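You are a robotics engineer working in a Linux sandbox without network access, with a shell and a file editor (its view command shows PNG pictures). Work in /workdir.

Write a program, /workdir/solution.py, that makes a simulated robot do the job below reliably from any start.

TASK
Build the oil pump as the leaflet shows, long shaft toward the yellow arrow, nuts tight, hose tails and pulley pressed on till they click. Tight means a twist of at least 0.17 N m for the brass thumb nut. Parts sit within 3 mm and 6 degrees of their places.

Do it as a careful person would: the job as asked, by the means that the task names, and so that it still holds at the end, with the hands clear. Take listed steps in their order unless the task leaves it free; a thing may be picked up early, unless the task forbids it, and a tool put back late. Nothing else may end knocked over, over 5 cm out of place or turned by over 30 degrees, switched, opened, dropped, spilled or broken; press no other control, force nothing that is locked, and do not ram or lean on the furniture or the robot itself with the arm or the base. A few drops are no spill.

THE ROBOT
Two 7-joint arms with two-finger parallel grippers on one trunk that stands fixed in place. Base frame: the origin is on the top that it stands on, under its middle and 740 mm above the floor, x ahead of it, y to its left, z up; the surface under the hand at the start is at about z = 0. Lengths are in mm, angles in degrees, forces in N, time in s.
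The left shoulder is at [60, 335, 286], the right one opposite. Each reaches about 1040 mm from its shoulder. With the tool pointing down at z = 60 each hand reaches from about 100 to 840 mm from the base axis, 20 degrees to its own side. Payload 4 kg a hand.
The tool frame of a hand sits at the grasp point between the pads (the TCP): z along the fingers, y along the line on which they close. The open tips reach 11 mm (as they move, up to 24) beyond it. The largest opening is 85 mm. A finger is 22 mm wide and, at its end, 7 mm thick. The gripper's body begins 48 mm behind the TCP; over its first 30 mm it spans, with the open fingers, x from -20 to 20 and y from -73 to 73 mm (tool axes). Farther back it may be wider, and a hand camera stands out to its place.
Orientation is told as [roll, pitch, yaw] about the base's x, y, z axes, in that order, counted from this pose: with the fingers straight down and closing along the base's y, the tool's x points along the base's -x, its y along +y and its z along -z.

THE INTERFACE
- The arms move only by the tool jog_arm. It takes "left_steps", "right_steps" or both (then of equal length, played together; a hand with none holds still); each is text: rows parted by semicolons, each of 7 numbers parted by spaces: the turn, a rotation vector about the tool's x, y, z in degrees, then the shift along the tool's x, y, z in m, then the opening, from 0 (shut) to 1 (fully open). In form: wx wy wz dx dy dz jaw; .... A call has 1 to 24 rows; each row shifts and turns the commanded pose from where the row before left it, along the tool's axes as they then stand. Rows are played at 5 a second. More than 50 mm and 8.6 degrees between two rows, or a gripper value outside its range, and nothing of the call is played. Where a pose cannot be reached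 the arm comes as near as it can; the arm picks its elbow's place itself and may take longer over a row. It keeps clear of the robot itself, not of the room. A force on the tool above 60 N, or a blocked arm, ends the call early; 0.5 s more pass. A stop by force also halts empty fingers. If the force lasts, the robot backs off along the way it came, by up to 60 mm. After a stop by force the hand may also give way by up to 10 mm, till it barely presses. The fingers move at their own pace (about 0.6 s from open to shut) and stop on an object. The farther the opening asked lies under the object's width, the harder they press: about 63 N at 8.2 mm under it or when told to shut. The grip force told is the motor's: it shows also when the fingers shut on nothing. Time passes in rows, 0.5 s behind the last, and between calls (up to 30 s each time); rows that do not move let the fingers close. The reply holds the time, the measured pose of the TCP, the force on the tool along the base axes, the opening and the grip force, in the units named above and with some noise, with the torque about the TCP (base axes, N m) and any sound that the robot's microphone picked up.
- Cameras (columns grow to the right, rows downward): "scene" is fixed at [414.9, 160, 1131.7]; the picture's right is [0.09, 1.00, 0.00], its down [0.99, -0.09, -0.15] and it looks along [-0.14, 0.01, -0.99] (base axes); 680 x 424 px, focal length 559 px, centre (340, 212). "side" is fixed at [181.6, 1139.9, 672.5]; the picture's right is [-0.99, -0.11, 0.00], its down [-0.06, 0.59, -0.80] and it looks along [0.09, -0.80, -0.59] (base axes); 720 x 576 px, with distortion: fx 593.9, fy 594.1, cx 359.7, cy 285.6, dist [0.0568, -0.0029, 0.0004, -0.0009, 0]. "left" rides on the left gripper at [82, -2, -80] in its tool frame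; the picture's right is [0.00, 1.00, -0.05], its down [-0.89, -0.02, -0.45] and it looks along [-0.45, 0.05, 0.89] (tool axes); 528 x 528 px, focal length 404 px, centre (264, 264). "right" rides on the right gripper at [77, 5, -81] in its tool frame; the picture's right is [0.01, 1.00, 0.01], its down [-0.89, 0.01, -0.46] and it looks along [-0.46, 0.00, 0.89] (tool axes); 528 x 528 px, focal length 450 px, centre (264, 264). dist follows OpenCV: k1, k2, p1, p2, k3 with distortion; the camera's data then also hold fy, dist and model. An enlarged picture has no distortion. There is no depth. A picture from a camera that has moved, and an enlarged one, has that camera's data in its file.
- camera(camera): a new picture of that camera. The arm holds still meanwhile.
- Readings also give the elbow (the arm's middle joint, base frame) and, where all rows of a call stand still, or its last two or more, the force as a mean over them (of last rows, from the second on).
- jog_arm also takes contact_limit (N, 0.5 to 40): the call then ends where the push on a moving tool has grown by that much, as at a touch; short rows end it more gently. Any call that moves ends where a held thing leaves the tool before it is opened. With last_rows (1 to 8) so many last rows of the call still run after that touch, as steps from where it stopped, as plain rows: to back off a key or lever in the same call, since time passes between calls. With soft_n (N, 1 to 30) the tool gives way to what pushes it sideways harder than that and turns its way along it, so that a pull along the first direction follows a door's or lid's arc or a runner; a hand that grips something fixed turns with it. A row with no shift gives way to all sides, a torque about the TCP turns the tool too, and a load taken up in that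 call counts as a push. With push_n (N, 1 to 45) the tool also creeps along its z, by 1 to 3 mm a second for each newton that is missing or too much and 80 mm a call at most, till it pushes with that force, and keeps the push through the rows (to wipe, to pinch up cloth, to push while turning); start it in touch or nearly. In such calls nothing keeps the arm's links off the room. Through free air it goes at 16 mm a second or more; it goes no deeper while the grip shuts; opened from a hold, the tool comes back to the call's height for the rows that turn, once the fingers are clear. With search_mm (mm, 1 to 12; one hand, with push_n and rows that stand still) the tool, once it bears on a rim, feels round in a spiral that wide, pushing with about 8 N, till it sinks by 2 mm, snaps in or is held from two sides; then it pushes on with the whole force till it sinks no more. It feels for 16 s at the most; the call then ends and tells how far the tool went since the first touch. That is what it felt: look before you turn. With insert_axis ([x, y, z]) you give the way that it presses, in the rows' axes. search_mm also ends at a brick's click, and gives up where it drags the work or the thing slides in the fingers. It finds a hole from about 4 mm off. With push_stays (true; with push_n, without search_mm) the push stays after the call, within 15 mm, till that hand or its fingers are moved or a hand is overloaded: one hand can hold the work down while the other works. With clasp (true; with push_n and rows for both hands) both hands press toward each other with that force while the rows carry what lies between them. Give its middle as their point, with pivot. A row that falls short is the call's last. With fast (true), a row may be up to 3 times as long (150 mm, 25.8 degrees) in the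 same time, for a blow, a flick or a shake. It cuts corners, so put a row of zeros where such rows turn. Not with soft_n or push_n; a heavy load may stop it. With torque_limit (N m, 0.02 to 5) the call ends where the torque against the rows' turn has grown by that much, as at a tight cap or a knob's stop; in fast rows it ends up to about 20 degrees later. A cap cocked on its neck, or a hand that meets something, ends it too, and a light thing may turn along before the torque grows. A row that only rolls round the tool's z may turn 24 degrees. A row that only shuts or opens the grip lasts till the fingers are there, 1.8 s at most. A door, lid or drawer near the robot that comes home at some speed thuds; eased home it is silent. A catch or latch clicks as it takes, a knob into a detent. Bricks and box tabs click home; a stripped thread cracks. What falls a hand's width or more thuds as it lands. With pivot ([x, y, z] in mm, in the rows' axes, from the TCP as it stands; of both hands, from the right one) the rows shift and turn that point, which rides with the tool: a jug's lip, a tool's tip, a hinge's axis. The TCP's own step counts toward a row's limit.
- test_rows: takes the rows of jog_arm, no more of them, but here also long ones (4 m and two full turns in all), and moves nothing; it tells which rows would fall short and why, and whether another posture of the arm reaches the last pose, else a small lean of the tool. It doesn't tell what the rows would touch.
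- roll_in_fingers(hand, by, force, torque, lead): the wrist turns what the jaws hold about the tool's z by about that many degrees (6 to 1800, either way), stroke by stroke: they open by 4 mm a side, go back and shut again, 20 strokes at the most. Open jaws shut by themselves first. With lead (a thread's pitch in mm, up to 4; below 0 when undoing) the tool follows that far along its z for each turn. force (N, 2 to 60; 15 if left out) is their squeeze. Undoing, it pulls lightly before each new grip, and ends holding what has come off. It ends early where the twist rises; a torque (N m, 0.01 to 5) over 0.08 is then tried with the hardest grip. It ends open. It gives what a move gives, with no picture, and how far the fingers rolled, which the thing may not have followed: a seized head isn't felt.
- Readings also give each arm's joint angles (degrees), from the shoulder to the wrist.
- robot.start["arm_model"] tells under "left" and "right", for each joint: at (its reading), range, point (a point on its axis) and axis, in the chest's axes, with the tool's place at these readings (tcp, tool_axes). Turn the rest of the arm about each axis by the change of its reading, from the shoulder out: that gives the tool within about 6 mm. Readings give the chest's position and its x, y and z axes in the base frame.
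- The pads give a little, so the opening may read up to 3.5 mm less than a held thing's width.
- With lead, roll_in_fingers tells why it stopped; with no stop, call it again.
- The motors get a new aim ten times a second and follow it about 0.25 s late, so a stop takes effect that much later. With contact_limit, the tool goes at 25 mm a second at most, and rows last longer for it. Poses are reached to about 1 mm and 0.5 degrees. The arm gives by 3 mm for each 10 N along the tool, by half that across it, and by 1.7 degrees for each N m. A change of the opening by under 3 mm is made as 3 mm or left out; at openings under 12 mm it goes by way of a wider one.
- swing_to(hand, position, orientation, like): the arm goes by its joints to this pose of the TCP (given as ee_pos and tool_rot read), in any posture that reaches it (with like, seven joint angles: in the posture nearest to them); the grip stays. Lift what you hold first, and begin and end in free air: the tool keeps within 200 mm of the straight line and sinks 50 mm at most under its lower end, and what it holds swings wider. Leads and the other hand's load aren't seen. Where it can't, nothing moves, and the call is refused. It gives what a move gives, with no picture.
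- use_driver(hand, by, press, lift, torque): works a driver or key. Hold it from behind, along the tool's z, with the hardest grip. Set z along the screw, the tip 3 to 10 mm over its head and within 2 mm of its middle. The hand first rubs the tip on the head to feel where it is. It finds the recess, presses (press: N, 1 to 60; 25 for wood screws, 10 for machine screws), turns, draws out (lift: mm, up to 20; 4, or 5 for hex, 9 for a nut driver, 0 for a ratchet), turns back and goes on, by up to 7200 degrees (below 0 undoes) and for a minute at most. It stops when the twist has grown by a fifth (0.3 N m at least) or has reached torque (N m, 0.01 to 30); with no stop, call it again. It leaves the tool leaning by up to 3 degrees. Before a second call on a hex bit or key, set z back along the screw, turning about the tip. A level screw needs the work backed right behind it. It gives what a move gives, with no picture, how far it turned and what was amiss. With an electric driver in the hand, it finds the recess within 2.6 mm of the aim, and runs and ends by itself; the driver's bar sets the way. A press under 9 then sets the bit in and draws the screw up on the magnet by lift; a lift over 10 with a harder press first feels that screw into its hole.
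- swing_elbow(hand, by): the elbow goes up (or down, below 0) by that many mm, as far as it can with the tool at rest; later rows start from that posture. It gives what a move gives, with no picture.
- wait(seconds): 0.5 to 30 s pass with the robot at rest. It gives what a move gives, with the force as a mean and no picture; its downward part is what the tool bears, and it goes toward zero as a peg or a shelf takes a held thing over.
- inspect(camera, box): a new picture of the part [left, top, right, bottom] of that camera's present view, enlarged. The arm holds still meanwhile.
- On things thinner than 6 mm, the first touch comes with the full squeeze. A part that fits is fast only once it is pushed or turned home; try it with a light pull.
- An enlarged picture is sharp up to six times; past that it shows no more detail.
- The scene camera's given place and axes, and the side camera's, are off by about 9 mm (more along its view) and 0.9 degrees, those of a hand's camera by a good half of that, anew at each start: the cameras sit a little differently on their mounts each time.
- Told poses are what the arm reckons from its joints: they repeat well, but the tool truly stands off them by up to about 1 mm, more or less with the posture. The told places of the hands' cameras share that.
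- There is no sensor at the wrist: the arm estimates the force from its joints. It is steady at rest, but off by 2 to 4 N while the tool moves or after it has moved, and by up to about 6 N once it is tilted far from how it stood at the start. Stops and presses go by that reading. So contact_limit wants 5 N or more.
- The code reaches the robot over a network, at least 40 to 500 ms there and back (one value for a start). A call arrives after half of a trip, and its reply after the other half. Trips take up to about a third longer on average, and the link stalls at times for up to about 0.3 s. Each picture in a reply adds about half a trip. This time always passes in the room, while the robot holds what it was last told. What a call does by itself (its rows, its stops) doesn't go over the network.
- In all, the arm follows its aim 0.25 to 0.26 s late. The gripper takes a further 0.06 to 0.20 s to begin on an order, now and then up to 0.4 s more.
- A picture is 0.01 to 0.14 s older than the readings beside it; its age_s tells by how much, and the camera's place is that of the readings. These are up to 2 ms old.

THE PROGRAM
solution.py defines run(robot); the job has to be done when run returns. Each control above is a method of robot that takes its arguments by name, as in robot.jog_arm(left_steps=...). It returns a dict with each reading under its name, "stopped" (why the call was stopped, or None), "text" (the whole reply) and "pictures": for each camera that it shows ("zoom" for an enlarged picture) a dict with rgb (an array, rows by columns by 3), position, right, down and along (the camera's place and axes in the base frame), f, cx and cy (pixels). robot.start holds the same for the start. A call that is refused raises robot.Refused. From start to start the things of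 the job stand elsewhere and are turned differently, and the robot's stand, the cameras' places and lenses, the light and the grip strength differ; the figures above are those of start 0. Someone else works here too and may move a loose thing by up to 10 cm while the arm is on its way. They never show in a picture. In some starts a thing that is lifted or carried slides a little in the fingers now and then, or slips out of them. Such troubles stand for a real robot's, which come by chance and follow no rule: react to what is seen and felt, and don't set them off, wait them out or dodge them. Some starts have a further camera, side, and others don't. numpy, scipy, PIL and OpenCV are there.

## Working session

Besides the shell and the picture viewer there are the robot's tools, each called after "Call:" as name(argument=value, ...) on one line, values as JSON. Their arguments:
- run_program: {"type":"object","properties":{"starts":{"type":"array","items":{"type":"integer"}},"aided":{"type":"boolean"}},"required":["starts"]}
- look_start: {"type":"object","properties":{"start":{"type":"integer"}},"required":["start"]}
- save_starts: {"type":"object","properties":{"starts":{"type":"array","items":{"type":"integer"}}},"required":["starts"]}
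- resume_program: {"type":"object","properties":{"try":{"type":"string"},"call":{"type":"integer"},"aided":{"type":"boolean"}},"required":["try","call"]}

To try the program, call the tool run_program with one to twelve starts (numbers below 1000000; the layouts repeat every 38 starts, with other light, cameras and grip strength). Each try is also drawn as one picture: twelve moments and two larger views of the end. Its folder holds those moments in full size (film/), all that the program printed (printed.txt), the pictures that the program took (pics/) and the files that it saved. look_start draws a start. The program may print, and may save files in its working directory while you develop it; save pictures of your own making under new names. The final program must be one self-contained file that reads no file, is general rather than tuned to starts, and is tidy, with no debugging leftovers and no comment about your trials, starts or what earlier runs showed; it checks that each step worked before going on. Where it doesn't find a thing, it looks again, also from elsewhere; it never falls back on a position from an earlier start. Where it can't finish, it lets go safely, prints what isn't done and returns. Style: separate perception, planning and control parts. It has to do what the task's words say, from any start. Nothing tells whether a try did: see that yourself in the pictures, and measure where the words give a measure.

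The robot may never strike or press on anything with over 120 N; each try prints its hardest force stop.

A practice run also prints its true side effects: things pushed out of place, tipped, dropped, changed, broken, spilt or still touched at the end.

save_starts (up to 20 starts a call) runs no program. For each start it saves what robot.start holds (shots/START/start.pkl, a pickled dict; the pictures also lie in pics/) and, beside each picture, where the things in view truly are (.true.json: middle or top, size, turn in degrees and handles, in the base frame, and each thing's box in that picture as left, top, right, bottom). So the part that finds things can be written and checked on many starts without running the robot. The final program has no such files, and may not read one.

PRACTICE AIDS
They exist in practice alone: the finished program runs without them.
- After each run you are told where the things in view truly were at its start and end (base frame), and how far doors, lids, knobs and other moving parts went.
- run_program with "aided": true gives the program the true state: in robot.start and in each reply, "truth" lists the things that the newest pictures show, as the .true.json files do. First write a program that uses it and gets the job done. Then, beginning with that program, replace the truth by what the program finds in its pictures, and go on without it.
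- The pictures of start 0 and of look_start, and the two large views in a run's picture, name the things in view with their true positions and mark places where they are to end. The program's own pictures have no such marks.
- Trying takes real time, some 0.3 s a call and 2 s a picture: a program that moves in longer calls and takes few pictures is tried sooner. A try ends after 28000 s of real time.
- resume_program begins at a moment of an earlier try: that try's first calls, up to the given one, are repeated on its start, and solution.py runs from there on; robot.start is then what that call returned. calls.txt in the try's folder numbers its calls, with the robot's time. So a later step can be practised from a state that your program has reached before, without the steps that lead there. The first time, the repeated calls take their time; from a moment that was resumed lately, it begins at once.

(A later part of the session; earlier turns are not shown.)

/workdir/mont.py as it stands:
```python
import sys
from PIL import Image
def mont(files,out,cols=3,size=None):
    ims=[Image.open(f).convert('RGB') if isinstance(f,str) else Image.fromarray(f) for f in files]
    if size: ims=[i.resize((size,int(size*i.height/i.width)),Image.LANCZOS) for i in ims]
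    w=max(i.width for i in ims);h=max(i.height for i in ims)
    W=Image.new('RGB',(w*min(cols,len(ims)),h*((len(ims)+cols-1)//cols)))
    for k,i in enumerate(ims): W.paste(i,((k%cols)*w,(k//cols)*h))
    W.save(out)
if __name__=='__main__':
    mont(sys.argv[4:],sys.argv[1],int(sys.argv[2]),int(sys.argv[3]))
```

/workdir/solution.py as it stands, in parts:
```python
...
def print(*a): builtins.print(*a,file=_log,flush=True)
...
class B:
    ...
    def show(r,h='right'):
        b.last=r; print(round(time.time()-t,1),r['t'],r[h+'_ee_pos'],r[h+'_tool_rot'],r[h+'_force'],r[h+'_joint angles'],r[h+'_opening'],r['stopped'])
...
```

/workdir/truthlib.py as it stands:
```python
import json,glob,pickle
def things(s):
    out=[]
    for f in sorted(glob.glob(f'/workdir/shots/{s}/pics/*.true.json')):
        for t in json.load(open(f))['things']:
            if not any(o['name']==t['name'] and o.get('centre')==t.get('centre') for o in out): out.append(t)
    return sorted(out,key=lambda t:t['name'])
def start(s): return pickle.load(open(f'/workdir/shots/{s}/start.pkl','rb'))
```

```bash
cd /workdir; d=$(ls -d runs/* | tail -1); grep -v ^move $d/log.txt; cd $d; python3 - <<'E'
import pickle,numpy as np,cv2,sys
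sys.path.insert(0,'/workdir')
from mont import mont
ims=[]
for n in ['gz_90_10','gz_90_3','gz_90_0','gz_180_3']:
    c,l=pickle.load(open(n+'.pkl','rb'))
    p=np.array(l['right_ee_pos'])
    X,Z=np.meshgrid(np.arange(-120,120,1/2.5),np.arange(190,-40,-1/2.5))
    P=np.stack([p[0]+X,p[1]+0*X,p[2]+Z],-1)-c['position']
    z=P@c['along'];u=c['cx']+c['f']*(P@c['right'])/z;v=c['cy']+c['f']*(P@c['down'])/z
    im=cv2.remap(c['rgb'],u.astype('f4'),v.astype('f4'),cv2.INTER_CUBIC)
    im=(255*(im/255)**.6).astype('u1')
    for k in range(-120,120,20): im[:,int((k+120)*2.5)]=(0,255,255) if k else (255,255,0)
    for k in range(-20,190,20): im[int((190-k)*2.5)]=(0,255,255) if k else (255,255,0)
    ims.append(im)
mont(ims+['own_3.png','own_0.png'],'/workdir/v/a.png',3)
E
```

```text
2.4 4.0 [330.2, 0.0, 200.2] [-0.2, -0.2, -100.3] [0.9, 2.7, 0.8] [65.5, 22.9, 20.9, 99.8, -9.4, 59.3, 38.4] 85.3 None
3.9 6.5 [330.0, 0.2, 200.1] [0.0, 0.0, 179.8] [-1.6, 3.2, 2.2] [78.3, 25.1, 39.2, 100.6, -17.9, 60.7, -33.0] 85.3 None
5.8 9.3 [330.1, 0.1, 200.1] [-0.1, 0.0, 100.0] [0.3, 2.3, 1.0] [91.2, 31.5, 61.3, 101.1, -30.2, 65.6, -100.4] 85.3 None
7.5 11.9 [329.6, -0.3, 199.6] [0.0, -0.1, -179.9] [0.2, 3.6, 2.2] [78.0, 25.0, 38.9, 100.6, -17.9, 60.7, -32.6] 85.3 None
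9.5 14.4 [329.6, 0.1, 200.1] [0.1, 0.0, -99.8] [-3.1, 3.4, -1.1] [65.3, 22.6, 20.3, 100.2, -8.9, 58.7, 38.3] 85.3 None
10.1 15.3 [329.7, 0.0, 200.0] [0.1, 0.0, -100.1] [-3.1, 3.4, -1.1] [65.4, 22.6, 20.4, 100.2, -8.9, 58.7, 38.2] 85.3 None
12.0 18.1 [401.2, -400.3, 300.8] [0.0, 0.0, -179.7] [-1.4, 4.9, 0.8] [34.0, 8.0, 52.9, 102.0, -6.7, 73.2, 20.8] 85.3 None
14.3 21.4 [301.5, 100.9, 298.6] [0.0, -0.2, -100.2] [-0.9, 3.2, 0.1] [71.8, 26.4, 18.5, 74.5, -8.2, 80.5, 25.9] 85.3 None
16.3 24.2 [400.1, -100.3, 329.5] [-0.2, -0.2, 180.0] [-0.2, 3.8, 0.7] [63.6, 15.6, 40.1, 87.3, -10.4, 81.0, -22.9] 85.3 None
20.3 29.7 [400.3, 300.4, 349.9] [-0.1, -64.1, -89.6] [1.0, -0.6, 1.8] [-47.1, 24.5, -14.8, 102.6, -44.7, 95.4, -45.3] 85.3 None
21.7 31.5 [400.1, -100.4, 329.6] [-0.2, -0.2, -179.9] [-0.3, 3.7, 0.8] [63.6, 15.6, 40.1, 87.2, -10.3, 81.0, -22.8] 85.3 None
24.3 33.8 [400.4, -99.6, 330.3] [0.2, 0.2, -180.0] [-1.3, 1.7, 0.4] [64.0, 15.5, 40.0, 87.1, -9.8, 80.9, -23.5] 25.2 None
27.1 36.1 [399.6, -99.5, 330.4] [0.2, 0.2, -180.0] [-1.7, 2.6, 0.5] [64.1, 15.4, 40.0, 87.3, -9.7, 80.8, -23.7] 0.0 None
31.4 40.6 [400.1, -99.9, 330.1] [0.2, -0.2, 89.9] [-1.6, 1.5, 0.0] [76.1, 19.3, 59.5, 87.5, -16.9, 82.8, -106.0] 85.3 None
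34.6 43.2 [399.9, -100.7, 330.0] [-0.3, -0.1, 89.9] [-1.4, 3.5, -0.3] [76.7, 18.8, 59.7, 88.1, -16.4, 82.1, -106.3] 25.2 None
38.0 45.9 [400.2, -100.0, 329.7] [0.2, -0.2, 89.9] [-0.4, 1.7, 0.7] [76.1, 19.3, 59.5, 87.6, -16.9, 82.8, -106.0] 0.0 None
```

View /workdir/v/a.png

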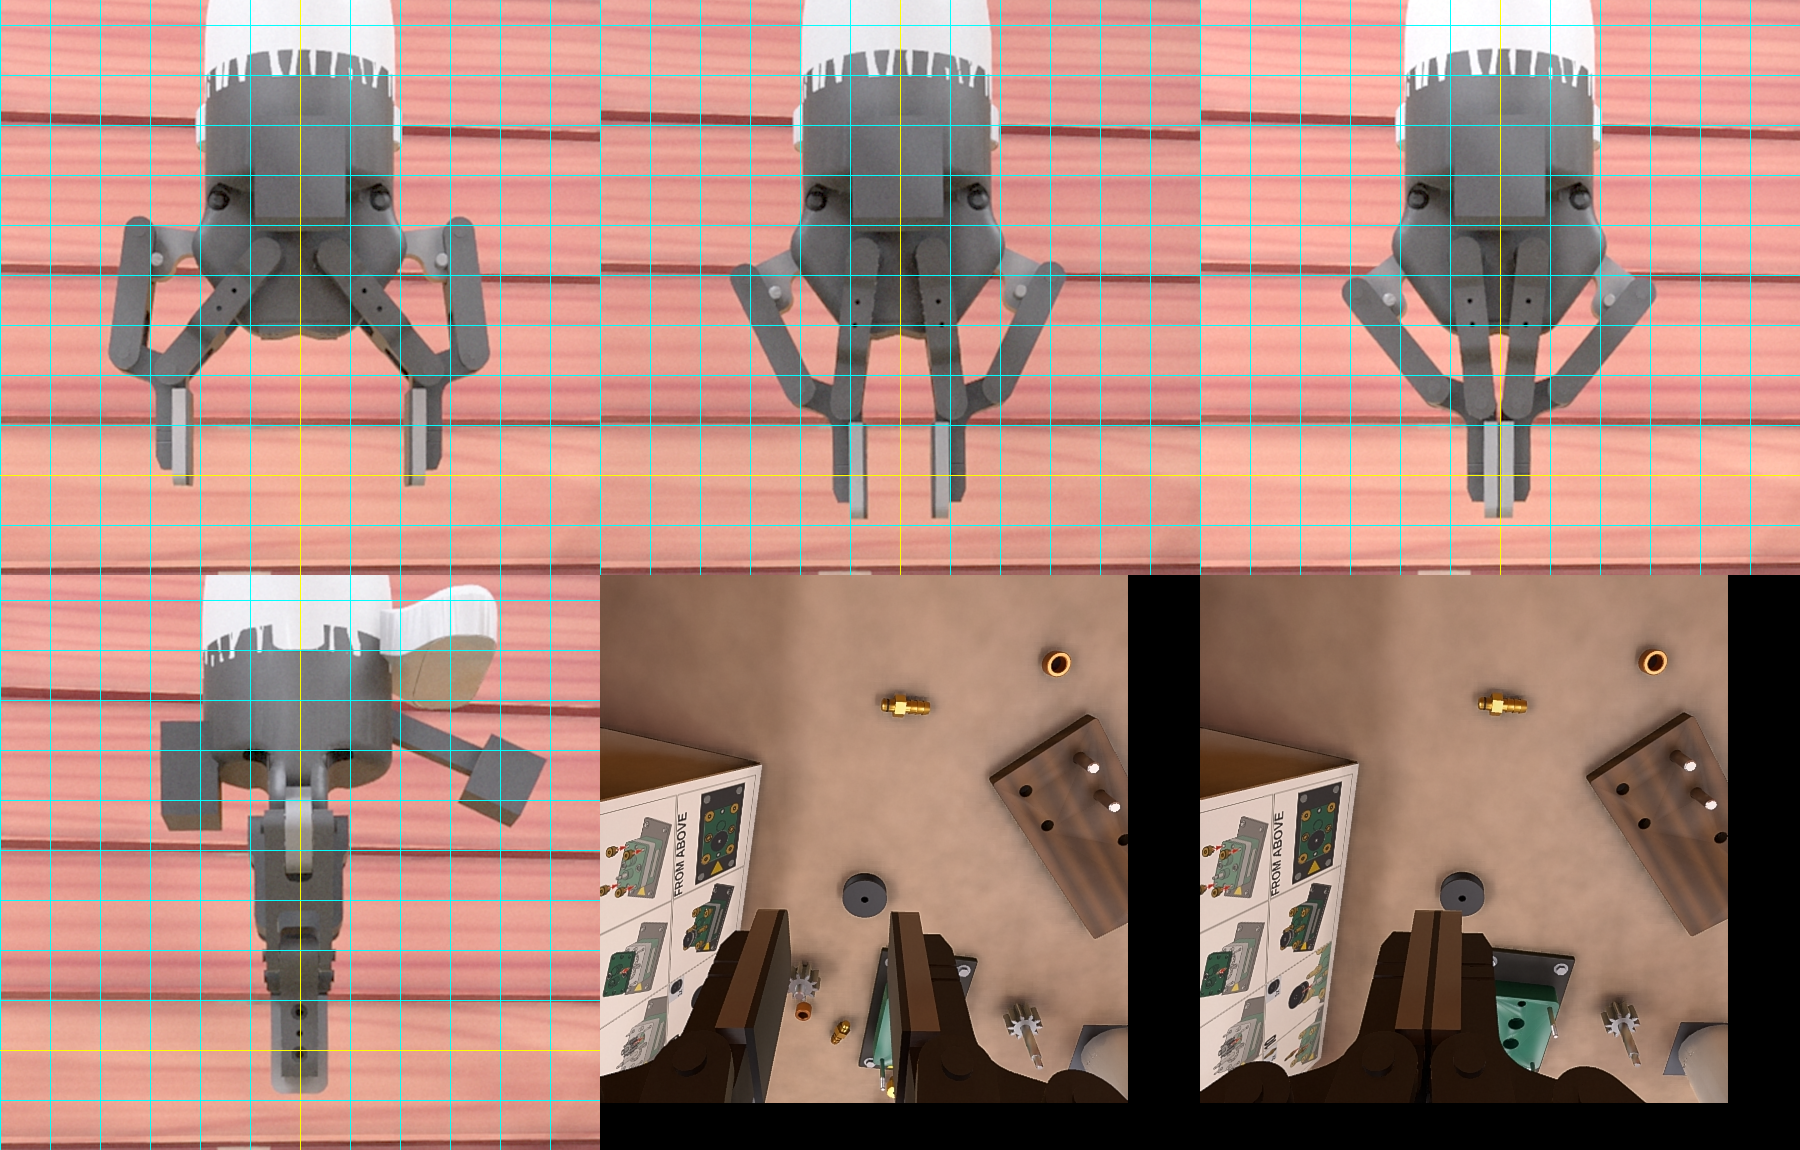

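```bash
cd /workdir; mkdir -p src; cat > src/00_head.py <<'E'
"""Builds the gear oil pump of the leaflet with two arms.

Units are millimetres, degrees and newtons.  A pose is a 4 x 4 matrix.
Layout of the file: geometry, part models, perception, planning, control, the job.
"""
import itertools
from dataclasses import dataclass, field

import cv2
import numpy as np
from scipy import ndimage
from scipy.spatial.transform import Rotation

# ======================================================================================
# Geometry
# ======================================================================================

X, Y, Z = np.eye(3)
HANDS = ("left", "right")
TOOL_DOWN = np.diag([-1.0, 1.0, -1.0])


def unit(v):
    v = np.asarray(v, float)
    return v / np.maximum(np.linalg.norm(v, axis=-1, keepdims=True), 1e-12)


def wrap(angle, period=360.0):
    return (angle + period / 2) % period - period / 2


def heading(v):
    return np.degrees(np.arctan2(v[1], v[0]))


def level(angle):
    """The level unit vector(s) with this heading."""
    a = np.radians(angle)
    return np.stack([np.cos(a), np.sin(a), np.zeros_like(a)], axis=-1)


def angle_between(a, b):
    return np.degrees(np.arccos(np.clip(unit(a) @ unit(b), -1, 1)))


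def turn(axis, angle=None):
    """Rotation matrix about an axis, or of a rotation vector given in degrees."""
    vector = np.asarray(axis, float) if angle is None else unit(axis) * angle
    return cv2.Rodrigues(np.radians(vector))[0]


def turn_vector(rotation):
    return Rotation.from_matrix(rotation).as_rotvec(degrees=True)


def turn_onto(a, b):
    """The shortest rotation that takes direction a to direction b."""
    axis = np.cross(a, b)
    if np.linalg.norm(axis) < 1e-9:
        axis = np.cross(a, X if abs(a[0]) < 0.9 else Y)
    return turn(axis, angle_between(a, b))


def pose(position=(0, 0, 0), rotation=None):
    result = np.eye(4)
    result[:3, 3] = position
    if rotation is not None:
        result[:3, :3] = rotation
    return result


def inverse(frame):
    rotation = frame[:3, :3].T
    return pose(-rotation @ frame[:3, 3], rotation)


def apply(frame, points):
    return np.asarray(points, float) @ frame[:3, :3].T + frame[:3, 3]


def shifted(frame, offset):
    return pose(frame[:3, 3] + offset, frame[:3, :3])


def nudge(change):
    """The pose for three shifts and a rotation vector."""
    return pose(change[:3], turn(change[3:6]))


def gap(a, b):
    """Distance and angle between two poses."""
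    cosine = (np.trace(a[:3, :3].T @ b[:3, :3]) - 1) / 2
    return np.linalg.norm(a[:3, 3] - b[:3, 3]), np.degrees(np.arccos(np.clip(cosine, -1, 1)))


def blend(a, b, share):
    rotation = a[:3, :3] @ turn(turn_vector(a[:3, :3].T @ b[:3, :3]) * share)
    return pose(a[:3, 3] + share * (b[:3, 3] - a[:3, 3]), rotation)


E
cat > src/20_view.py <<'E'
# ======================================================================================
# Perception
# ======================================================================================

class View:
    """A picture with its camera.  `told` is the reported camera pose, `pose` the corrected one."""

    def __init__(self, picture, correction=None):
        self.rgb = np.ascontiguousarray(picture["rgb"], np.uint8)
        self.f = float(picture["f"])
        self.centre = np.array([picture["cx"], picture["cy"]], float) - 0.5
        self.radial = float(picture["dist"][0]) if picture.get("dist") is not None else 0.0
        u, _, vt = np.linalg.svd(np.column_stack([picture[k] for k in ("right", "down", "along")]))
        self.told = pose(picture["position"], u @ vt)
        self.pose = self.told if correction is None else self.told @ correction
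        self.usable = np.ones(self.rgb.shape[:2], bool)
        self._smooth = {}

    @property
    def eye(self):
        return self.pose[:3, 3]

    def project(self, points):
        local = (np.asarray(points, float) - self.eye) @ self.pose[:3, :3]
        flat = local[..., :2] / np.maximum(local[..., 2:], 1.0)
        if self.radial:
            flat = flat * (1 + self.radial * np.minimum((flat ** 2).sum(-1, keepdims=True), 1.0))
        return self.centre + self.f * flat

    def at_height(self, pixels, z):
        """The points at height z that these pixels show."""
        flat = (np.asarray(pixels, float) - self.centre) / self.f
        rays = np.concatenate([flat, np.ones_like(flat[..., :1])], -1) @ self.pose[:3, :3].T
        return self.eye + rays * (z - self.eye[2]) / np.minimum(rays[..., 2:], -1e-3)

    def pixels_per_mm(self, point):
        return self.f / max((np.asarray(point) - self.eye) @ self.pose[:3, 2], 1.0)

    def shows(self, pixels, margin=1):
        """Which pixels lie inside the picture and are not covered by the robot."""
        rows, columns = self.usable.shape
        u, v = pixels[..., 0], pixels[..., 1]
        inside = (u >= margin) & (v >= margin) & (u <= columns - 1 - margin) & (v <= rows - 1 - margin)
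        return inside & self.usable[np.clip(v + 0.5, 0, rows - 1).astype(int),
                                    np.clip(u + 0.5, 0, columns - 1).astype(int)]

    def smooth(self, sigma):
        """The blurred picture on a square-root scale, which evens out edges in light and shade."""
        if sigma not in self._smooth:
            self._smooth[sigma] = cv2.GaussianBlur(16 * np.sqrt(self.rgb.astype(np.float32) + 8), (0, 0), sigma)
        return self._smooth[sigma]


def sample(image, pixels):
    """Interpolated values of an image at an array of pixels, shaped (rows, columns, 2)."""
    return cv2.remap(image, pixels.astype(np.float32), None, cv2.INTER_LINEAR, borderMode=cv2.BORDER_REPLICATE)


class Grid:
    """Square cells over the part of the base plane that the arms can reach."""

    def __init__(self, cell):
        self.cell = cell
        self.corner = np.array([-250.0, -1100.0])
        x, y = np.arange(-250, 1200, cell), np.arange(-1100, 1100, cell)
        self.xy = np.stack(np.meshgrid(x, y, indexing="ij"), -1).astype(float)
        self.shape = self.xy.shape[:2]

    def points(self, z):
        return np.concatenate([self.xy, np.full(self.shape + (1,), float(z))], -1)

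    def index(self, points):
        cells = np.rint((np.asarray(points)[..., :2] - self.corner) / self.cell).astype(int)
        return np.clip(cells[..., 0], 0, self.shape[0] - 1), np.clip(cells[..., 1], 0, self.shape[1] - 1)


def is_green(rgb):
    r, g, b = np.moveaxis(np.asarray(rgb, np.float32), -1, 0)
    return (g > 1.18 * r + 4) & (g > 0.92 * b)


def is_yellow(rgb):
    r, g, b = np.moveaxis(np.asarray(rgb, np.float32), -1, 0)
    return (r > 120) & (g > 0.66 * r) & (b < 0.42 * g)


def spot_pump(views):
    """Rough (score, x, y, heading) of the green base on its black plate with the yellow arrow."""
    grid = Grid(5.0)
    evidence = np.zeros(grid.shape + (3,), np.float32)
    for view in views:
        value = view.rgb.max(-1)
        dark = (value < 0.45 * np.median(value)) & (np.ptp(view.rgb, axis=-1) < 22)
        layers = ((is_green(view.rgb), 25), (dark, 2), (is_yellow(view.rgb), 2))
        for k, (mask, z) in enumerate(layers):
            pixels = view.project(grid.points(z))
            seen = sample(mask.astype(np.float32), pixels) * view.shows(pixels)
            evidence[..., k] = np.maximum(evidence[..., k], seen)
    span = np.arange(-26, 27) * grid.cell
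    dx, dy = np.meshgrid(span, span, indexing="ij")
    best = (0.0, 0.0, 0.0, 0.0)
    for yaw in range(0, 360, 10):
        c, s, _ = level(yaw)
        u, v = dx * c + dy * s, dy * c - dx * s
        block = (abs(u) < 58) & (abs(v) < 43)
        plate = (abs(u) < 100) & (abs(v) < 55) & (abs(u) > 62)
        arrow = np.hypot(u - 85, v) < 18
        score = np.ones(grid.shape, np.float32)
        for k, kernel in enumerate((block, plate & ~arrow, arrow)):
            score *= cv2.filter2D(evidence[..., k], -1, (kernel / kernel.sum()).astype(np.float32))
        cell = np.unravel_index(score.argmax(), score.shape)
        best = max(best, (float(score[cell]), *grid.xy[cell], float(yaw)))
    return best


E
cat > src/40_kin.py <<'E'
# ======================================================================================
# Planning
# ======================================================================================

class Kinematics:
    """One arm's chain: roll and pitch joints by turns, straight up when all read zero."""

    def __init__(self, start, hand):
        model = start["arm_model"][hand]
        chest = pose(start["chest position"], np.array(start["chest axes"], float).T)
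        points = apply(chest, model["point"])
        axes = unit(np.array(model["axis"], float) @ chest[:3, :3].T)
        undo = np.eye(4)
        self.points, self.axes = np.zeros((7, 3)), np.zeros((7, 3))
        for k, reading in enumerate(model["at"]):
            self.points[k], self.axes[k] = apply(undo, points[k]), undo[:3, :3] @ axes[k]
            undo = undo @ self._about(points[k], axes[k], -reading)
        self.tool = undo @ chest @ pose(model["tcp"], np.array(model["tool_axes"], float).T)
        self.limits = np.array(model["range"], float)
        self.signs = np.sign([axis[1 if k % 2 else 2] for k, axis in enumerate(self.axes)])
        self.shoulder = np.array([*self.points[0, :2], self.points[1, 2]])
        self.upper, self.fore = np.diff(self.points[[1, 3, 5], 2])
        self.hand = self.tool[2, 3] - self.points[5, 2]
        self.sideways = self.points[5, 1] - self.points[0, 1]

    @staticmethod
    def _about(point, axis, angle):
        rotation = turn(axis * angle)
        return pose(point - rotation @ point, rotation)

    def forward(self, joints):
        """The tool's pose, and a point on each joint's axis, and the axes."""
        frame, points, axes = np.eye(4), [], []
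        for point, axis, angle in zip(self.points, self.axes, joints):
            points.append(apply(frame, point))
            axes.append(frame[:3, :3] @ axis)
            frame = frame @ self._about(point, axis, angle)
        return frame @ self.tool, np.array(points), np.array(axes)

    def posture(self, tool):
        """Joint angles with the elbow up for a tool pose; the stretched arm's if it is too far."""
        wrist = tool[:3, 3] - self.hand * tool[:3, 2] - self.shoulder
        out = np.sqrt(max(wrist[0] ** 2 + wrist[1] ** 2 - self.sideways ** 2, 1.0))
        swing = heading(wrist) - np.degrees(np.arctan2(self.sideways, out))
        cosine = (out ** 2 + wrist[2] ** 2 - self.upper ** 2 - self.fore ** 2) / (2 * self.upper * self.fore)
        bend = np.arccos(np.clip(cosine, -1, 1))
        lean = np.arctan2(out, wrist[2]) - np.arctan2(self.fore * np.sin(bend), self.upper + self.fore * np.cos(bend))
        forearm = turn(Z * swing) @ turn(Y * np.degrees(lean + bend))
        rest = forearm.T @ tool[:3, :3] @ self.tool[:3, :3].T
        roll, pitch = heading(rest[:, 2]), np.degrees(np.arccos(np.clip(rest[2, 2], -1, 1)))
        spin = heading([-rest[2, 0], rest[2, 1]])
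        if abs(roll) > 125:
            roll, pitch, spin = roll + 180, -pitch, spin + 180
        return wrap(self.signs * np.array([swing, np.degrees(lean), 0, np.degrees(bend), roll, pitch, spin]))

    def margin(self, joints):
        """Degrees to spare at the tightest joint; the rolls need room for the elbow's drift."""
        below = joints - self.limits[:, 0] - (10, 5, 10, 16, 20, 6, 22)
        above = self.limits[:, 1] - joints - (10, 5, 10, 4, 20, 6, 22)
        return min(below.min(), above.min())

    def follow(self, joints, tools):
        """The postures that the least joint motion gives along a path of tool poses."""
        postures = []
        for goal in tools:
            for _ in range(2):
                tool, points, axes = self.forward(joints)
                jacobian = np.vstack([np.cross(axes, tool[:3, 3] - points).T / 1000, axes.T])
                error = np.r_[(goal[:3, 3] - tool[:3, 3]) / 1000,
                              np.radians(turn_vector(goal[:3, :3] @ tool[:3, :3].T))]
                step = jacobian.T @ np.linalg.solve(jacobian @ jacobian.T + 1e-5 * np.eye(6), error)
                joints = joints + np.degrees(step)
            postures.append(joints)
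        return postures

    def spheres(self, joints):
        """Centres and radii of spheres that cover the arm from its foot to the fingertips."""
        tool, points, _ = self.forward(joints)
        corners = [self.shoulder * (1, 1, 0), self.shoulder, points[3], points[5], apply(tool, (0, 0, -150))]
        links = [np.linspace(a, b, n, endpoint=False) for a, b, n in zip(corners, corners[1:], (6, 8, 6, 3))]
        hand = apply(tool, [(20, 0, -150), (70, 0, -100), (0, 0, -90), (0, 0, -45), (0, 0, 0)])
        return np.vstack(links + [hand]), np.r_[np.full(23, 52.0), 65, 32, 72, 72, 50]


E
cat > build.py <<'E'
import glob,sys
src=''.join(open(f).read() for f in sorted(glob.glob('/workdir/src/*.py')))
src=src.rstrip()+'\n'
open('/workdir/core.py','w').write(src)
if len(sys.argv)>1:
    extra=''.join('\n\n'+open(f).read() for f in sys.argv[1:] if f!='final')
    open('/workdir/solution.py','w').write(src+extra)
E
python3 build.py; python3 - <<'E'
from core import *
from truthlib import *
import time
st=start(0)
for h in HANDS:
    k=Kinematics(st,h); print(k.points.round(1).tolist(),k.signs,k.tool.round(3).tolist(),k.upper,k.fore,k.hand,k.sideways)
    T=pose([330,0,200],turn(Z,-100)@turn(Y,20)@TOOL_DOWN); q=k.posture(T); print(q.round(1),gap(k.forward(q)[0],T))
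q=np.array([51.7, 22.2, 1.8, 99.6, -0.9, 58.2, 110.4])
print(np.array(k.follow(q,[pose([330,0,200],turn(Z,-20-8*i)@TOOL_DOWN) for i in range(1,31)]))[9::10].round(1))
for s in range(38):
    st=start(s); t=time.time()
    V={c:View(p) for c,p in st['pictures'].items()}
    print(s,np.round(spot_pump(V.values()),2),np.round(spot_pump([v for c,v in V.items() if c!='side']),2),round(time.time()-t,1))
E
```

```text
[[59.9, 330.0, 157.6], [59.9, 335.4, 285.9], [59.9, 341.8, 496.3], [59.8, 335.4, 706.7], [59.9, 329.0, 915.1], [59.9, 328.8, 1021.1], [60.0, 328.6, 1188.5]] [-1.  1.  1.  1.  1.  1.  1.] [[-1.0, 0.0, 0.0, 59.963], [-0.0, -1.0, 0.0, 328.632], [0.0, 0.0, 1.0, 1330.644], [0.0, 0.0, 0.0, 1.0]] 420.8132720054067 314.43051316354763 309.50002200011636 -1.1645245216670332
[  59.8   32.4    0.    86.1   13.1   77.3 -144.4] (np.float64(0.19633813350411186), np.float64(0.014681910796622037))
[[59.9, -330.0, 157.6], [59.9, -335.4, 285.9], [59.9, -341.7, 496.3], [59.9, -335.3, 706.7], [59.9, -329.0, 915.2], [59.9, -328.8, 1021.0], [59.8, -328.6, 1188.4]] [ 1.  1. -1.  1. -1.  1. -1.] [[-1.0, 0.0, -0.0, 59.786], [-0.0, -1.0, 0.0, -328.638], [-0.0, 0.0, 1.0, 1330.547], [0.0, 0.0, 0.0, 1.0]] 420.77285360134465 314.3738571247053 309.50001835836065 1.2250973816068154
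[ 41.7  13.6   0.  116.9 -21.4  35.5  54.3] (np.float64(0.16791855766493605), np.float64(0.0))
[[  65.    22.6   20.   100.1   -8.9   58.8   38.2]
 [  78.2   25.1   39.3  100.6  -17.9   60.7  -32.7]
 [  90.6   31.2   60.3  101.   -29.6   65.4 -101. ]]
0 [  0.68 340.   265.    90.  ] [  0.51 325.   260.    80.  ] 1.7
1 [  0.68 335.   110.    90.  ] [  0.42 320.    95.    90.  ] 1.8
2 [ 1.30e-01  2.55e+02 -1.50e+01  2.50e+02] [ 7.00e-02  2.75e+02 -1.50e+01  9.00e+01] 1.7
3 [  0.66 315.   105.    90.  ] [  0.57 315.   105.    90.  ] 1.8
4 [  0.47 310.    25.    90.  ] [  0.34 310.    35.    90.  ] 1.7
5 [ 3.80e-01  4.25e+02 -2.35e+02  1.40e+02] [ 2.60e-01  4.40e+02 -2.45e+02  1.40e+02] 1.8
6 [  0.71 320.   105.    90.  ] [  0.64 315.   105.    90.  ] 1.7
7 [  0.42 280.   -15.    90.  ] [ 2.20e-01  2.85e+02 -1.00e+01  9.00e+01] 1.7
8 [  0.55 300.   -45.    90.  ] [ 2.3e-01  3.0e+02 -4.5e+01  9.0e+01] 1.8
9 [  0.69 290.   -95.   100.  ] [  0.67 280.   -95.    90.  ] 1.8
10 [1.00e-02 3.25e+02 2.10e+02 3.00e+02] [1.00e-02 3.00e+02 1.85e+02 3.20e+02] 1.7
11 [4.00e-02 9.10e+02 2.55e+02 7.00e+01] [4.00e-02 9.10e+02 2.55e+02 7.00e+01] 1.7
12 [  0.64 320.    85.    80.  ] [  0.52 335.    85.    90.  ] 1.7
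13 [   0.81  305.   -275.     90.  ] [   0.5  305.  -285.    90. ] 1.8
14 [  0.53 275.   -65.    90.  ] [  0.41 275.   -65.    90.  ] 1.8
15 [  0.35 295.    25.    90.  ] [2.70e-01 2.95e+02 3.00e+01 9.00e+01] 1.9
16 [  0.73 270.   -15.    90.  ] [  0.51 280.    -5.    90.  ] 1.8
17 [  0.4 245.   -5.  100. ] [  0.38 245.    -5.   100.  ] 1.9
18 [  0.5 480.  -50.  180. ] [ 4.10e-01  4.75e+02 -4.50e+01  1.80e+02] 1.8
19 [   0.38  325.   -225.     90.  ] [ 2.2e-01  3.2e+02 -2.3e+02  9.0e+01] 1.8
20 [  0.63 320.     0.    90.  ] [  0.32 315.   -10.    90.  ] 1.7
21 [1.90e-01 3.15e+02 1.05e+02 8.00e+01] [  0. 470. -85. 210.] 1.7
22 [  0.55 300.   -50.    90.  ] [  0.52 300.   -50.    90.  ] 1.8
23 [  0.52 315.   -90.    90.  ] [  0.49 320.   -90.    90.  ] 1.8
24 [  0.33 280.    65.    90.  ] [2.30e-01 2.75e+02 6.00e+01 9.00e+01] 1.9
25 [  0.75 275.    60.    90.  ] [  0.65 275.    65.    90.  ] 1.8
26 [5.00e-02 8.30e+02 1.35e+02 9.00e+01] [5.00e-02 8.30e+02 1.35e+02 9.00e+01] 1.8
27 [  0.58 310.   -30.    90.  ] [  0.48 310.   -20.    90.  ] 1.8
28 [  0.55 300.   -80.    90.  ] [ 2.6e-01  3.0e+02 -8.5e+01  9.0e+01] 1.8
29 [  0.48 310.   -50.    90.  ] [  0.45 315.   -50.    90.  ] 1.8
30 [3.0e-01 3.1e+02 0.0e+00 9.0e+01] [1.9e-01 3.1e+02 0.0e+00 9.0e+01] 1.9
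31 [   0.54  275.   -225.     90.  ] [   0.3  275.  -230.    90. ] 1.8
32 [  0.75 290.   -65.    90.  ] [  0.48 295.   -60.    90.  ] 1.8
33 [  0.59 305.   -90.    90.  ] [  0.37 305.   -80.    90.  ] 1.8
34 [ 2.20e-01  5.25e+02 -1.00e+01  1.80e+02] [ 1.90e-01  5.25e+02 -1.50e+01  1.80e+02] 1.8
35 [  0.51 325.    80.    90.  ] [  0.48 325.    80.    90.  ] 1.8
36 [6.0e-02 3.1e+02 1.0e+01 9.0e+01] [3.0e-02 8.2e+02 5.5e+01 5.0e+01] 1.9
37 [  0.39 265.    40.    90.  ] [  0.28 265.    40.    90.  ] 1.7
```

```bash
cd /workdir; python3 - <<'E'
from core import *
from truthlib import *
for s,xy in [(2,(275,-15)),(10,(262,225)),(11,(310,-10)),(26,(290,45)),(36,(305,10)),(21,(315,105)),(34,(525,-10))]:
    st=start(s)
    for c in ('scene','side'):
        v=View(st['pictures'][c])
        g=np.stack(np.meshgrid(np.arange(-130,130,2.),np.arange(-130,130,2.)),-1)+xy
        P=np.concatenate([g,np.zeros(g.shape[:2]+(1,))],-1)
        im=sample(v.rgb,v.project(P)).reshape(-1,3).astype(float)
        yel=im[np.argsort(im[:,1]-im[:,2])[-60:]].mean(0)
        gr=im[np.argsort(im[:,1]/(im[:,0]+5))[-2000:]]
        dk=im[np.argsort(im.max(1))[:2500]]
        print(s,c,'med',np.median(im,0),'imed',np.median(v.rgb.max(-1)),'yel',yel.round(),'green',np.median(gr,0),'dark',np.median(dk,0))
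E
```

```text
2 scene med [124. 111.  78.] imed 140.0 yel [211. 165.  74.] green [61. 91. 59.] dark [36. 35. 28.]
2 side med [165. 145. 112.] imed 182.0 yel [255. 206. 102.] green [ 73. 114.  77.] dark [48. 47. 43.]
10 scene med [105.  99.  77.] imed 118.0 yel [163. 133.  67.] green [43. 74. 54.] dark [29. 32. 31.]
10 side med [133. 125. 101.] imed 130.0 yel [177. 137.  72.] green [46. 72. 52.] dark [29. 34. 29.]
11 scene med [134. 136. 111.] imed 141.0 yel [177. 157.  76.] green [56. 90. 66.] dark [34. 38. 34.]
11 side med [167. 149. 129.] imed 155.0 yel [230. 181.  90.] green [71. 98. 82.] dark [43. 50. 39.]
26 scene med [162. 136. 128.] imed 177.0 yel [239. 219. 103.] green [ 81. 118. 104.] dark [52. 49. 50.]
26 side med [152. 131. 121.] imed 160.0 yel [220. 221.  99.] green [ 67. 111.  99.] dark [43. 44. 43.]
36 scene med [151. 136. 111.] imed 162.0 yel [156. 136.  97.] green [ 67. 100.  95.] dark [39. 37. 37.]
36 side med [103. 120. 101.] imed 153.0 yel [232. 209. 106.] green [ 73. 105.  92.] dark [28. 28. 25.]
21 scene med [70. 77. 61.] imed 98.0 yel [153. 117.  55.] green [38. 65. 45.] dark [27. 28. 27.]
21 side med [87. 91. 66.] imed 135.0 yel [223. 156.  61.] green [52. 83. 50.] dark [30. 29. 23.]
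34 scene med [121. 106.  83.] imed 134.0 yel [215. 163.  62.] green [55. 89. 64.] dark [33. 32. 30.]
34 side med [112.  97.  77.] imed 136.0 yel [204. 150.  70.] green [53. 87. 56.] dark [30. 29. 27.]
```

```bash
cd /workdir; python3 - <<'E'
import re
s=open('src/20_view.py').read()
s=s.replace("return (r > 120) & (g > 0.66 * r) & (b < 0.42 * g)","return (r > 100) & (r > 0.9 * g) & (g > 0.62 * r) & (b < 0.56 * g)")
open('src/20_view.py','w').write(s)
E
cat > src/45_path.py <<'E'
ROW_MM, ROW_DEGREES = 46.0, 8.4


def straight(a, b, step=ROW_MM):
    """Poses from a (left out) to b, one for each row."""
    distance, angle = gap(a, b)
    count = max(1, int(np.ceil(max(distance / step, angle / ROW_DEGREES))))
    return [blend(a, b, k / count) for k in range(1, count + 1)]


def paced(poses):
    """Resamples a dense path into rows, with a short last one to settle on."""
    cost = np.cumsum([0] + [max(d / ROW_MM, a / ROW_DEGREES) + 1e-6
                            for d, a in map(gap, poses, poses[1:])])
    ease = min(0.3, cost[-1] / 2)
    marks = np.r_[np.linspace(0, cost[-1] - ease, int(np.ceil(cost[-1] - ease)) + 1)[1:], cost[-1]]
    places = np.interp(marks, cost, np.arange(len(poses)))
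    steps = np.minimum(places.astype(int), len(poses) - 2)
    return [blend(poses[k], poses[k + 1], place - k) for k, place in zip(steps, places)]


def transit(kinematics, joints, start, goal, height):
    """A path that rises to `height`, swings round the shoulder with the elbow up, and sinks onto the goal."""
    first, last = (shifted(p, Z * max(0.0, height - p[2, 3])) for p in (start, goal))
    begin, end = kinematics.posture(first), kinematics.posture(last)
    if begin[5] * joints[5] < 0:
        begin = begin * (1, 1, 1, 1, 1, -1, 1) + (0, 0, 0, 0, 180, 0, 180)
    begin = joints + wrap(begin - joints)
    offsets = [inverse(kinematics.forward(q)[0]) @ p for q, p in ((begin, first), (end, last))]
    middle = []
    for share in np.linspace(0, 1, 3 + int(np.abs(end - begin).max() / 8)):
        tool = kinematics.forward(begin + share * (end - begin))[0] @ blend(*offsets, share)
        line = first[2, 3] + share * (last[2, 3] - first[2, 3])
        middle.append(shifted(tool, Z * max(0.0, line - tool[2, 3])))
    return paced([start] + middle + [goal])


E
cat > dev/collect.py <<'E'
import pickle,time,builtins
from PIL import Image
_log=open('log.txt','w'); _t0=time.time()
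def log(*a): builtins.print('%.0f'%(time.time()-_t0),*a,file=_log,flush=True)
class Arm0:
    def __init__(s,robot,hand):
        s.robot=robot; s.hand=hand; s.kin=Kinematics(robot.start,hand); s.take(robot.start); s.aim=s.pose; s.opening=85
        s.mount=inverse(s.pose)@View(robot.start['pictures'][hand]).told; s.data=[]
    def take(s,r):
        h=s.hand; s.r=r
        s.pose=pose(r[h+'_ee_pos'],Rotation.from_euler('xyz',r[h+'_tool_rot'],degrees=True).as_matrix()@TOOL_DOWN); s.joints=np.array(r[h+'_joint angles'])
    def play(s,poses,**kw):
        rows=[]
        for p in poses:
            d=inverse(s.aim)@p; s.aim=p
            rows.append(' '.join('%.6f'%v for v in [*turn_vector(d[:3,:3]),*d[:3,3]/1000,s.opening/85]))
        for i in range(0,len(rows),24):
            s.take(s.robot.jog_arm(**{s.hand+'_steps':';'.join(rows[i:i+24])},**kw))
            if s.r['stopped']: break
        log(s.hand,len(rows),s.r['t'],s.pose[:3,3],np.round(gap(s.pose,s.aim),2),s.joints,s.r[s.hand+'_force'],s.r['stopped'])
        if s.r['stopped'] or gap(s.pose,s.aim)[0]>2.5: s.aim=s.pose; log(s.r['text'])
    def go(s,goal,height=150): s.play(transit(s.kin,s.joints,s.aim,goal,height)+[goal])
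    def shot(s,tag,box=None):
        p=s.robot.camera(camera=s.hand)['pictures'][s.hand] if box is None else s.robot.inspect(camera=s.hand,box=[int(x) for x in box])['pictures']['zoom']
        s.data.append((tag,p,s.pose,s.joints,{k:v for k,v in s.r.items() if k!='pictures'}))
    def zoom(s,tag,P,rad):
        v=View(s.robot.start['pictures'][s.hand]); v.pose=s.pose@s.mount
        u=v.project(P); w=int(np.clip(rad*v.pixels_per_mm(P),44,264)); u=np.clip(u,w,528-w).astype(int)
        s.shot(tag,[u[0]-w,u[1]-w,u[0]+w,u[1]+w])
    def best(s,poses):
        def cost(p):
            q=s.kin.posture(p); return np.abs(q-s.joints).max()+20*max(0,10-s.kin.margin(q))+3*max(0,-q[1])
        return min(poses,key=cost)
def run(robot):
    sc,x,y,yaw=spot_pump([View(p) for p in robot.start['pictures'].values()]); log(sc,x,y,yaw)
    pump=pose([x,y,30],turn(Z,yaw))
    arms={h:Arm0(robot,h) for h in HANDS}
    def park(a):
        d=pump[:3,3]-a.kin.shoulder; az=heading(d)+(45 if a.hand=='left' else -45)
        az=np.clip(az,-40,0) if a.hand=='left' and yaw>120 else az
        a.go(a.best([pose(a.kin.shoulder+level(az)*270+Z*120,turn(Z,w)@TOOL_DOWN) for w in range(0,360,20)]),330)
    park(arms['right'])
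    for h in HANDS:
        a=arms[h]
        for u in ((380,0) if h=='left' else (-400,0)):
            eye=apply(pump,[u,30,470])
            if np.linalg.norm((eye-a.kin.shoulder)[:2])<230: eye[:2]=a.kin.shoulder[:2]+unit((eye-a.kin.shoulder)[:2])*230
            if np.linalg.norm((eye-a.kin.shoulder)[:2])>620: eye[:2]=a.kin.shoulder[:2]+unit((eye-a.kin.shoulder)[:2])*620
            d=unit(apply(pump,[u,0,-30])-eye)
            g=a.best([pose(eye,turn_onto(-Z,d)@turn(Z,w)@TOOL_DOWN)@inverse(a.mount) for w in range(0,360,15)])
            a.go(g,330); a.shot('survey')
            for bx,by in ((0,0),(240,0),(0,240),(240,240)): a.shot('tile',[bx,by,bx+288,by+288])
        az=heading(pump[:3,3]-a.kin.shoulder)
        order=1 if wrap(heading(a.pose[:3,0])-az)<0 else -1
        for w,z,tilt,off in ((-120,150,0,0),(-40,220,0,20),(40,130,-15,0),(120,150,15,0)):
            R=turn(Z,az+180+w*order)@TOOL_DOWN@turn(Y,tilt)
            a.go(pose(pump[:3,3]-R[:,2]*z-R[:,0]*off,R),130); a.zoom('cal',pump[:3,3]+Z*10,85)
        a.shot('fingers')
        a.opening=20; a.play([a.aim]*5); a.zoom('fingers',apply(a.pose,[8,0,5]),30)
        if h=='left':
            a.opening=85
            park(a)
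    pickle.dump(({h:arms[h].data for h in HANDS},pump),open('data.pkl','wb'))
E
python3 build.py dev/collect.py;  python3 - <<'E'
from core import *
from truthlib import *
for s in [2,10,11,21,26,34,36]:
    st=start(s)
    V={c:View(p) for c,p in st['pictures'].items()}
    print(s,spot_pump(V.values()),spot_pump([v for c,v in V.items() if c!='side']))
E
```

```text
2 (0.38192495703697205, np.float64(265.0), np.float64(-15.0), 90.0) (0.2642240524291992, np.float64(275.0), np.float64(-15.0), 90.0)
10 (0.23545663058757782, np.float64(275.0), np.float64(250.0), 90.0) (0.1448076069355011, np.float64(250.0), np.float64(235.0), 90.0)
11 (0.7167502045631409, np.float64(320.0), np.float64(-40.0), 90.0) (0.6779991388320923, np.float64(320.0), np.float64(-40.0), 90.0)
21 (0.6288971900939941, np.float64(315.0), np.float64(110.0), 80.0) (0.3117653727531433, np.float64(320.0), np.float64(110.0), 90.0)
26 (0.7979204654693604, np.float64(285.0), np.float64(35.0), 90.0) (0.6870318055152893, np.float64(285.0), np.float64(30.0), 90.0)
34 (0.8387163281440735, np.float64(525.0), np.float64(-15.0), 180.0) (0.6885690689086914, np.float64(525.0), np.float64(-20.0), 180.0)
36 (0.17635533213615417, np.float64(310.0), np.float64(10.0), 90.0) (0.0873882845044136, np.float64(825.0), np.float64(90.0), 90.0)
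```

Call:
run_program(starts=[3,24,34], aided=true)

```text
start 3: the program ran to its end; ended at 50 s after 48 calls; force stops 0; side effects: none; picture: runs/006_start3/film.png
truly, at the start (base frame, mm): gear case middle [364.0, 624.0, 2.0], turned -133.0 degrees; pump cover middle [419.0, 250.0, 5.0], turned -127.0 degrees; long shaft gear middle [174.0, 158.0, 34.0], turned -123.0 degrees; short shaft gear middle [228.0, -10.0, 12.0], turned 166.0 degrees; bronze bush middle [446.0, -161.0, -1.0], turned 131.0 degrees; dowel pin middle [218.0, -189.0, 19.0], turned -96.0 degrees; bronze bush middle [393.0, 70.0, -1.0], turned 80.0 degrees; dowel pin middle [214.0, -233.0, 19.0], turned -96.0 degrees; hose tail middle [370.0, -17.0, 0.0], turned -163.0 degrees; hose tail middle [156.0, -49.0, 0.0], turned 94.0 degrees; brass thumb nut middle [97.0, 434.0, 2.0], turned -35.0 degrees; brass thumb nut middle [76.0, 169.0, 2.0], turned 13.0 degrees; brass thumb nut middle [268.0, 412.0, 2.0], turned 61.0 degrees; brass thumb nut middle [467.0, 398.0, 2.0], turned 124.0 degrees; belt pulley middle [354.0, -205.0, 0.0], turned -3.0 degrees; oil pump leaflet middle [630.0, 109.0, 133.0], turned -88.0 degrees
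truly, at the end (base frame, mm): gear case middle [364.0, 624.0, 2.0], turned -133.0 degrees; pump cover middle [419.0, 250.0, 5.0], turned -127.0 degrees; long shaft gear middle [174.0, 158.0, 34.0], turned -123.0 degrees; short shaft gear middle [228.0, -10.0, 12.0], turned 166.0 degrees; bronze bush middle [446.0, -161.0, -1.0], turned 131.0 degrees; dowel pin middle [218.0, -189.0, 19.0], turned -96.0 degrees; bronze bush middle [393.0, 70.0, -1.0], turned 80.0 degrees; dowel pin middle [214.0, -233.0, 19.0], turned -96.0 degrees; hose tail middle [370.0, -17.0, 0.0], turned -163.0 degrees; hose tail middle [156.0, -49.0, 0.0], turned 94.0 degrees; brass thumb nut middle [97.0, 434.0, 2.0], turned -35.0 degrees; brass thumb nut middle [76.0, 169.0, 2.0], turned 13.0 degrees; brass thumb nut middle [268.0, 412.0, 2.0], turned 61.0 degrees; brass thumb nut middle [467.0, 398.0, 2.0], turned 124.0 degrees; belt pulley middle [354.0, -205.0, 0.0], turned -3.0 degrees; parts block middle [246.0, -147.0, 1.0], turned -96.0 degrees

start 24: the program ran to its end; ended at 54 s after 48 calls; force stops 0; side effects: none; picture: runs/006_start24/film.png
truly, at the start (base frame, mm): gear case middle [189.0, 351.0, 2.0], turned 3.0 degrees; pump cover middle [328.0, 322.0, 5.0], turned 78.0 degrees; long shaft gear middle [146.0, 161.0, 8.0], turned 123.0 degrees; short shaft gear middle [89.0, 13.0, 15.0], turned -77.0 degrees; bronze bush middle [249.0, -68.0, -1.0], turned -82.0 degrees; dowel pin middle [213.0, -256.0, 18.0], turned -89.0 degrees; bronze bush middle [373.0, -73.0, -1.0], turned -88.0 degrees; dowel pin middle [214.0, -299.0, 18.0], turned -89.0 degrees; hose tail middle [395.0, -32.0, 0.0], turned 163.0 degrees; hose tail middle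 [408.0, -318.0, 0.0], turned 42.0 degrees; brass thumb nut middle [447.0, 327.0, 3.0], turned -151.0 degrees; brass thumb nut middle [581.0, 355.0, 3.0], turned 73.0 degrees; brass thumb nut middle [106.0, 136.0, 3.0], turned 11.0 degrees; brass thumb nut middle [242.0, 434.0, 3.0], turned -111.0 degrees; belt pulley middle [409.0, 34.0, 0.0], turned -21.0 degrees; oil pump leaflet middle [598.0, 49.0, 125.0], turned -85.0 degrees
truly, at the end (base frame, mm): gear case middle [189.0, 351.0, 2.0], turned 3.0 degrees; pump cover middle [328.0, 322.0, 5.0], turned 78.0 degrees; long shaft gear middle [146.0, 161.0, 8.0], turned 123.0 degrees; short shaft gear middle [89.0, 13.0, 15.0], turned -77.0 degrees; bronze bush middle [249.0, -68.0, -1.0], turned -82.0 degrees; dowel pin middle [213.0, -256.0, 18.0], turned -89.0 degrees; bronze bush middle [373.0, -73.0, -1.0], turned -88.0 degrees; dowel pin middle [214.0, -299.0, 18.0], turned -89.0 degrees; hose tail middle [395.0, -32.0, 0.0], turned 163.0 degrees; hose tail middle [408.0, -318.0, 0.0], turned 42.0 degrees; brass thumb nut middle [447.0, 327.0, 3.0], turned -151.0 degrees; brass thumb nut middle [581.0, 355.0, 3.0], turned 73.0 degrees; brass thumb nut middle [106.0, 136.0, 3.0], turned 11.0 degrees; brass thumb nut middle [242.0, 434.0, 3.0], turned -111.0 degrees; belt pulley middle [409.0, 34.0, 0.0], turned -21.0 degrees; oil pump leaflet middle [598.0, 49.0, 125.0], turned -85.0 degrees

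start 34: the program ran to its end; ended at 66 s after 48 calls; force stops 0; side effects: none; picture: runs/006_start34/film.png
truly, at the start (base frame, mm): gear case middle [458.0, -162.0, 1.0], turned -116.0 degrees; pump cover middle [282.0, -233.0, 4.0], turned 22.0 degrees; long shaft gear middle [427.0, 112.0, 34.0], turned 165.0 degrees; short shaft gear middle [928.0, -184.0, 14.0], turned 72.0 degrees; bronze bush middle [830.0, 115.0, -2.0], turned 145.0 degrees; dowel pin middle [817.0, -30.0, 18.0], turned 4.0 degrees; bronze bush middle [697.0, 150.0, -2.0], turned -3.0 degrees; dowel pin middle [862.0, -27.0, 18.0], turned 4.0 degrees; hose tail middle [524.0, 134.0, 0.0], turned 1.0 degrees; hose tail middle [658.0, -178.0, 0.0], turned 84.0 degrees; brass thumb nut middle [484.0, 53.0, 2.0], turned -74.0 degrees; brass thumb nut middle [285.0, 191.0, 2.0], turned 38.0 degrees; brass thumb nut middle [281.0, 137.0, 2.0], turned 113.0 degrees; brass thumb nut middle [129.0, -131.0, 2.0], turned -48.0 degrees; belt pulley middle [628.0, 149.0, -1.0], turned -120.0 degrees; oil pump leaflet middle [536.0, 313.0, 126.0], turned 2.0 degrees
truly, at the end (base frame, mm): gear case middle [458.0, -162.0, 1.0], turned -116.0 degrees; pump cover middle [282.0, -233.0, 4.0], turned 22.0 degrees; long shaft gear middle [427.0, 112.0, 34.0], turned 165.0 degrees; short shaft gear middle [928.0, -184.0, 14.0], turned 72.0 degrees; bronze bush middle [830.0, 115.0, -2.0], turned 145.0 degrees; dowel pin middle [817.0, -30.0, 18.0], turned 4.0 degrees; bronze bush middle [697.0, 150.0, -2.0], turned -3.0 degrees; dowel pin middle [862.0, -27.0, 18.0], turned 4.0 degrees; hose tail middle [524.0, 134.0, 0.0], turned 1.0 degrees; hose tail middle [658.0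, -178.0, 0.0], turned 84.0 degrees; brass thumb nut middle [484.0, 53.0, 2.0], turned -74.0 degrees; brass thumb nut middle [285.0, 191.0, 2.0], turned 38.0 degrees; brass thumb nut middle [281.0, 137.0, 2.0], turned 113.0 degrees; brass thumb nut middle [129.0, -131.0, 2.0], turned -48.0 degrees; belt pulley middle [628.0, 149.0, -1.0], turned -120.0 degrees; oil pump leaflet middle [536.0, 313.0, 126.0], turned 2.0 degrees
```

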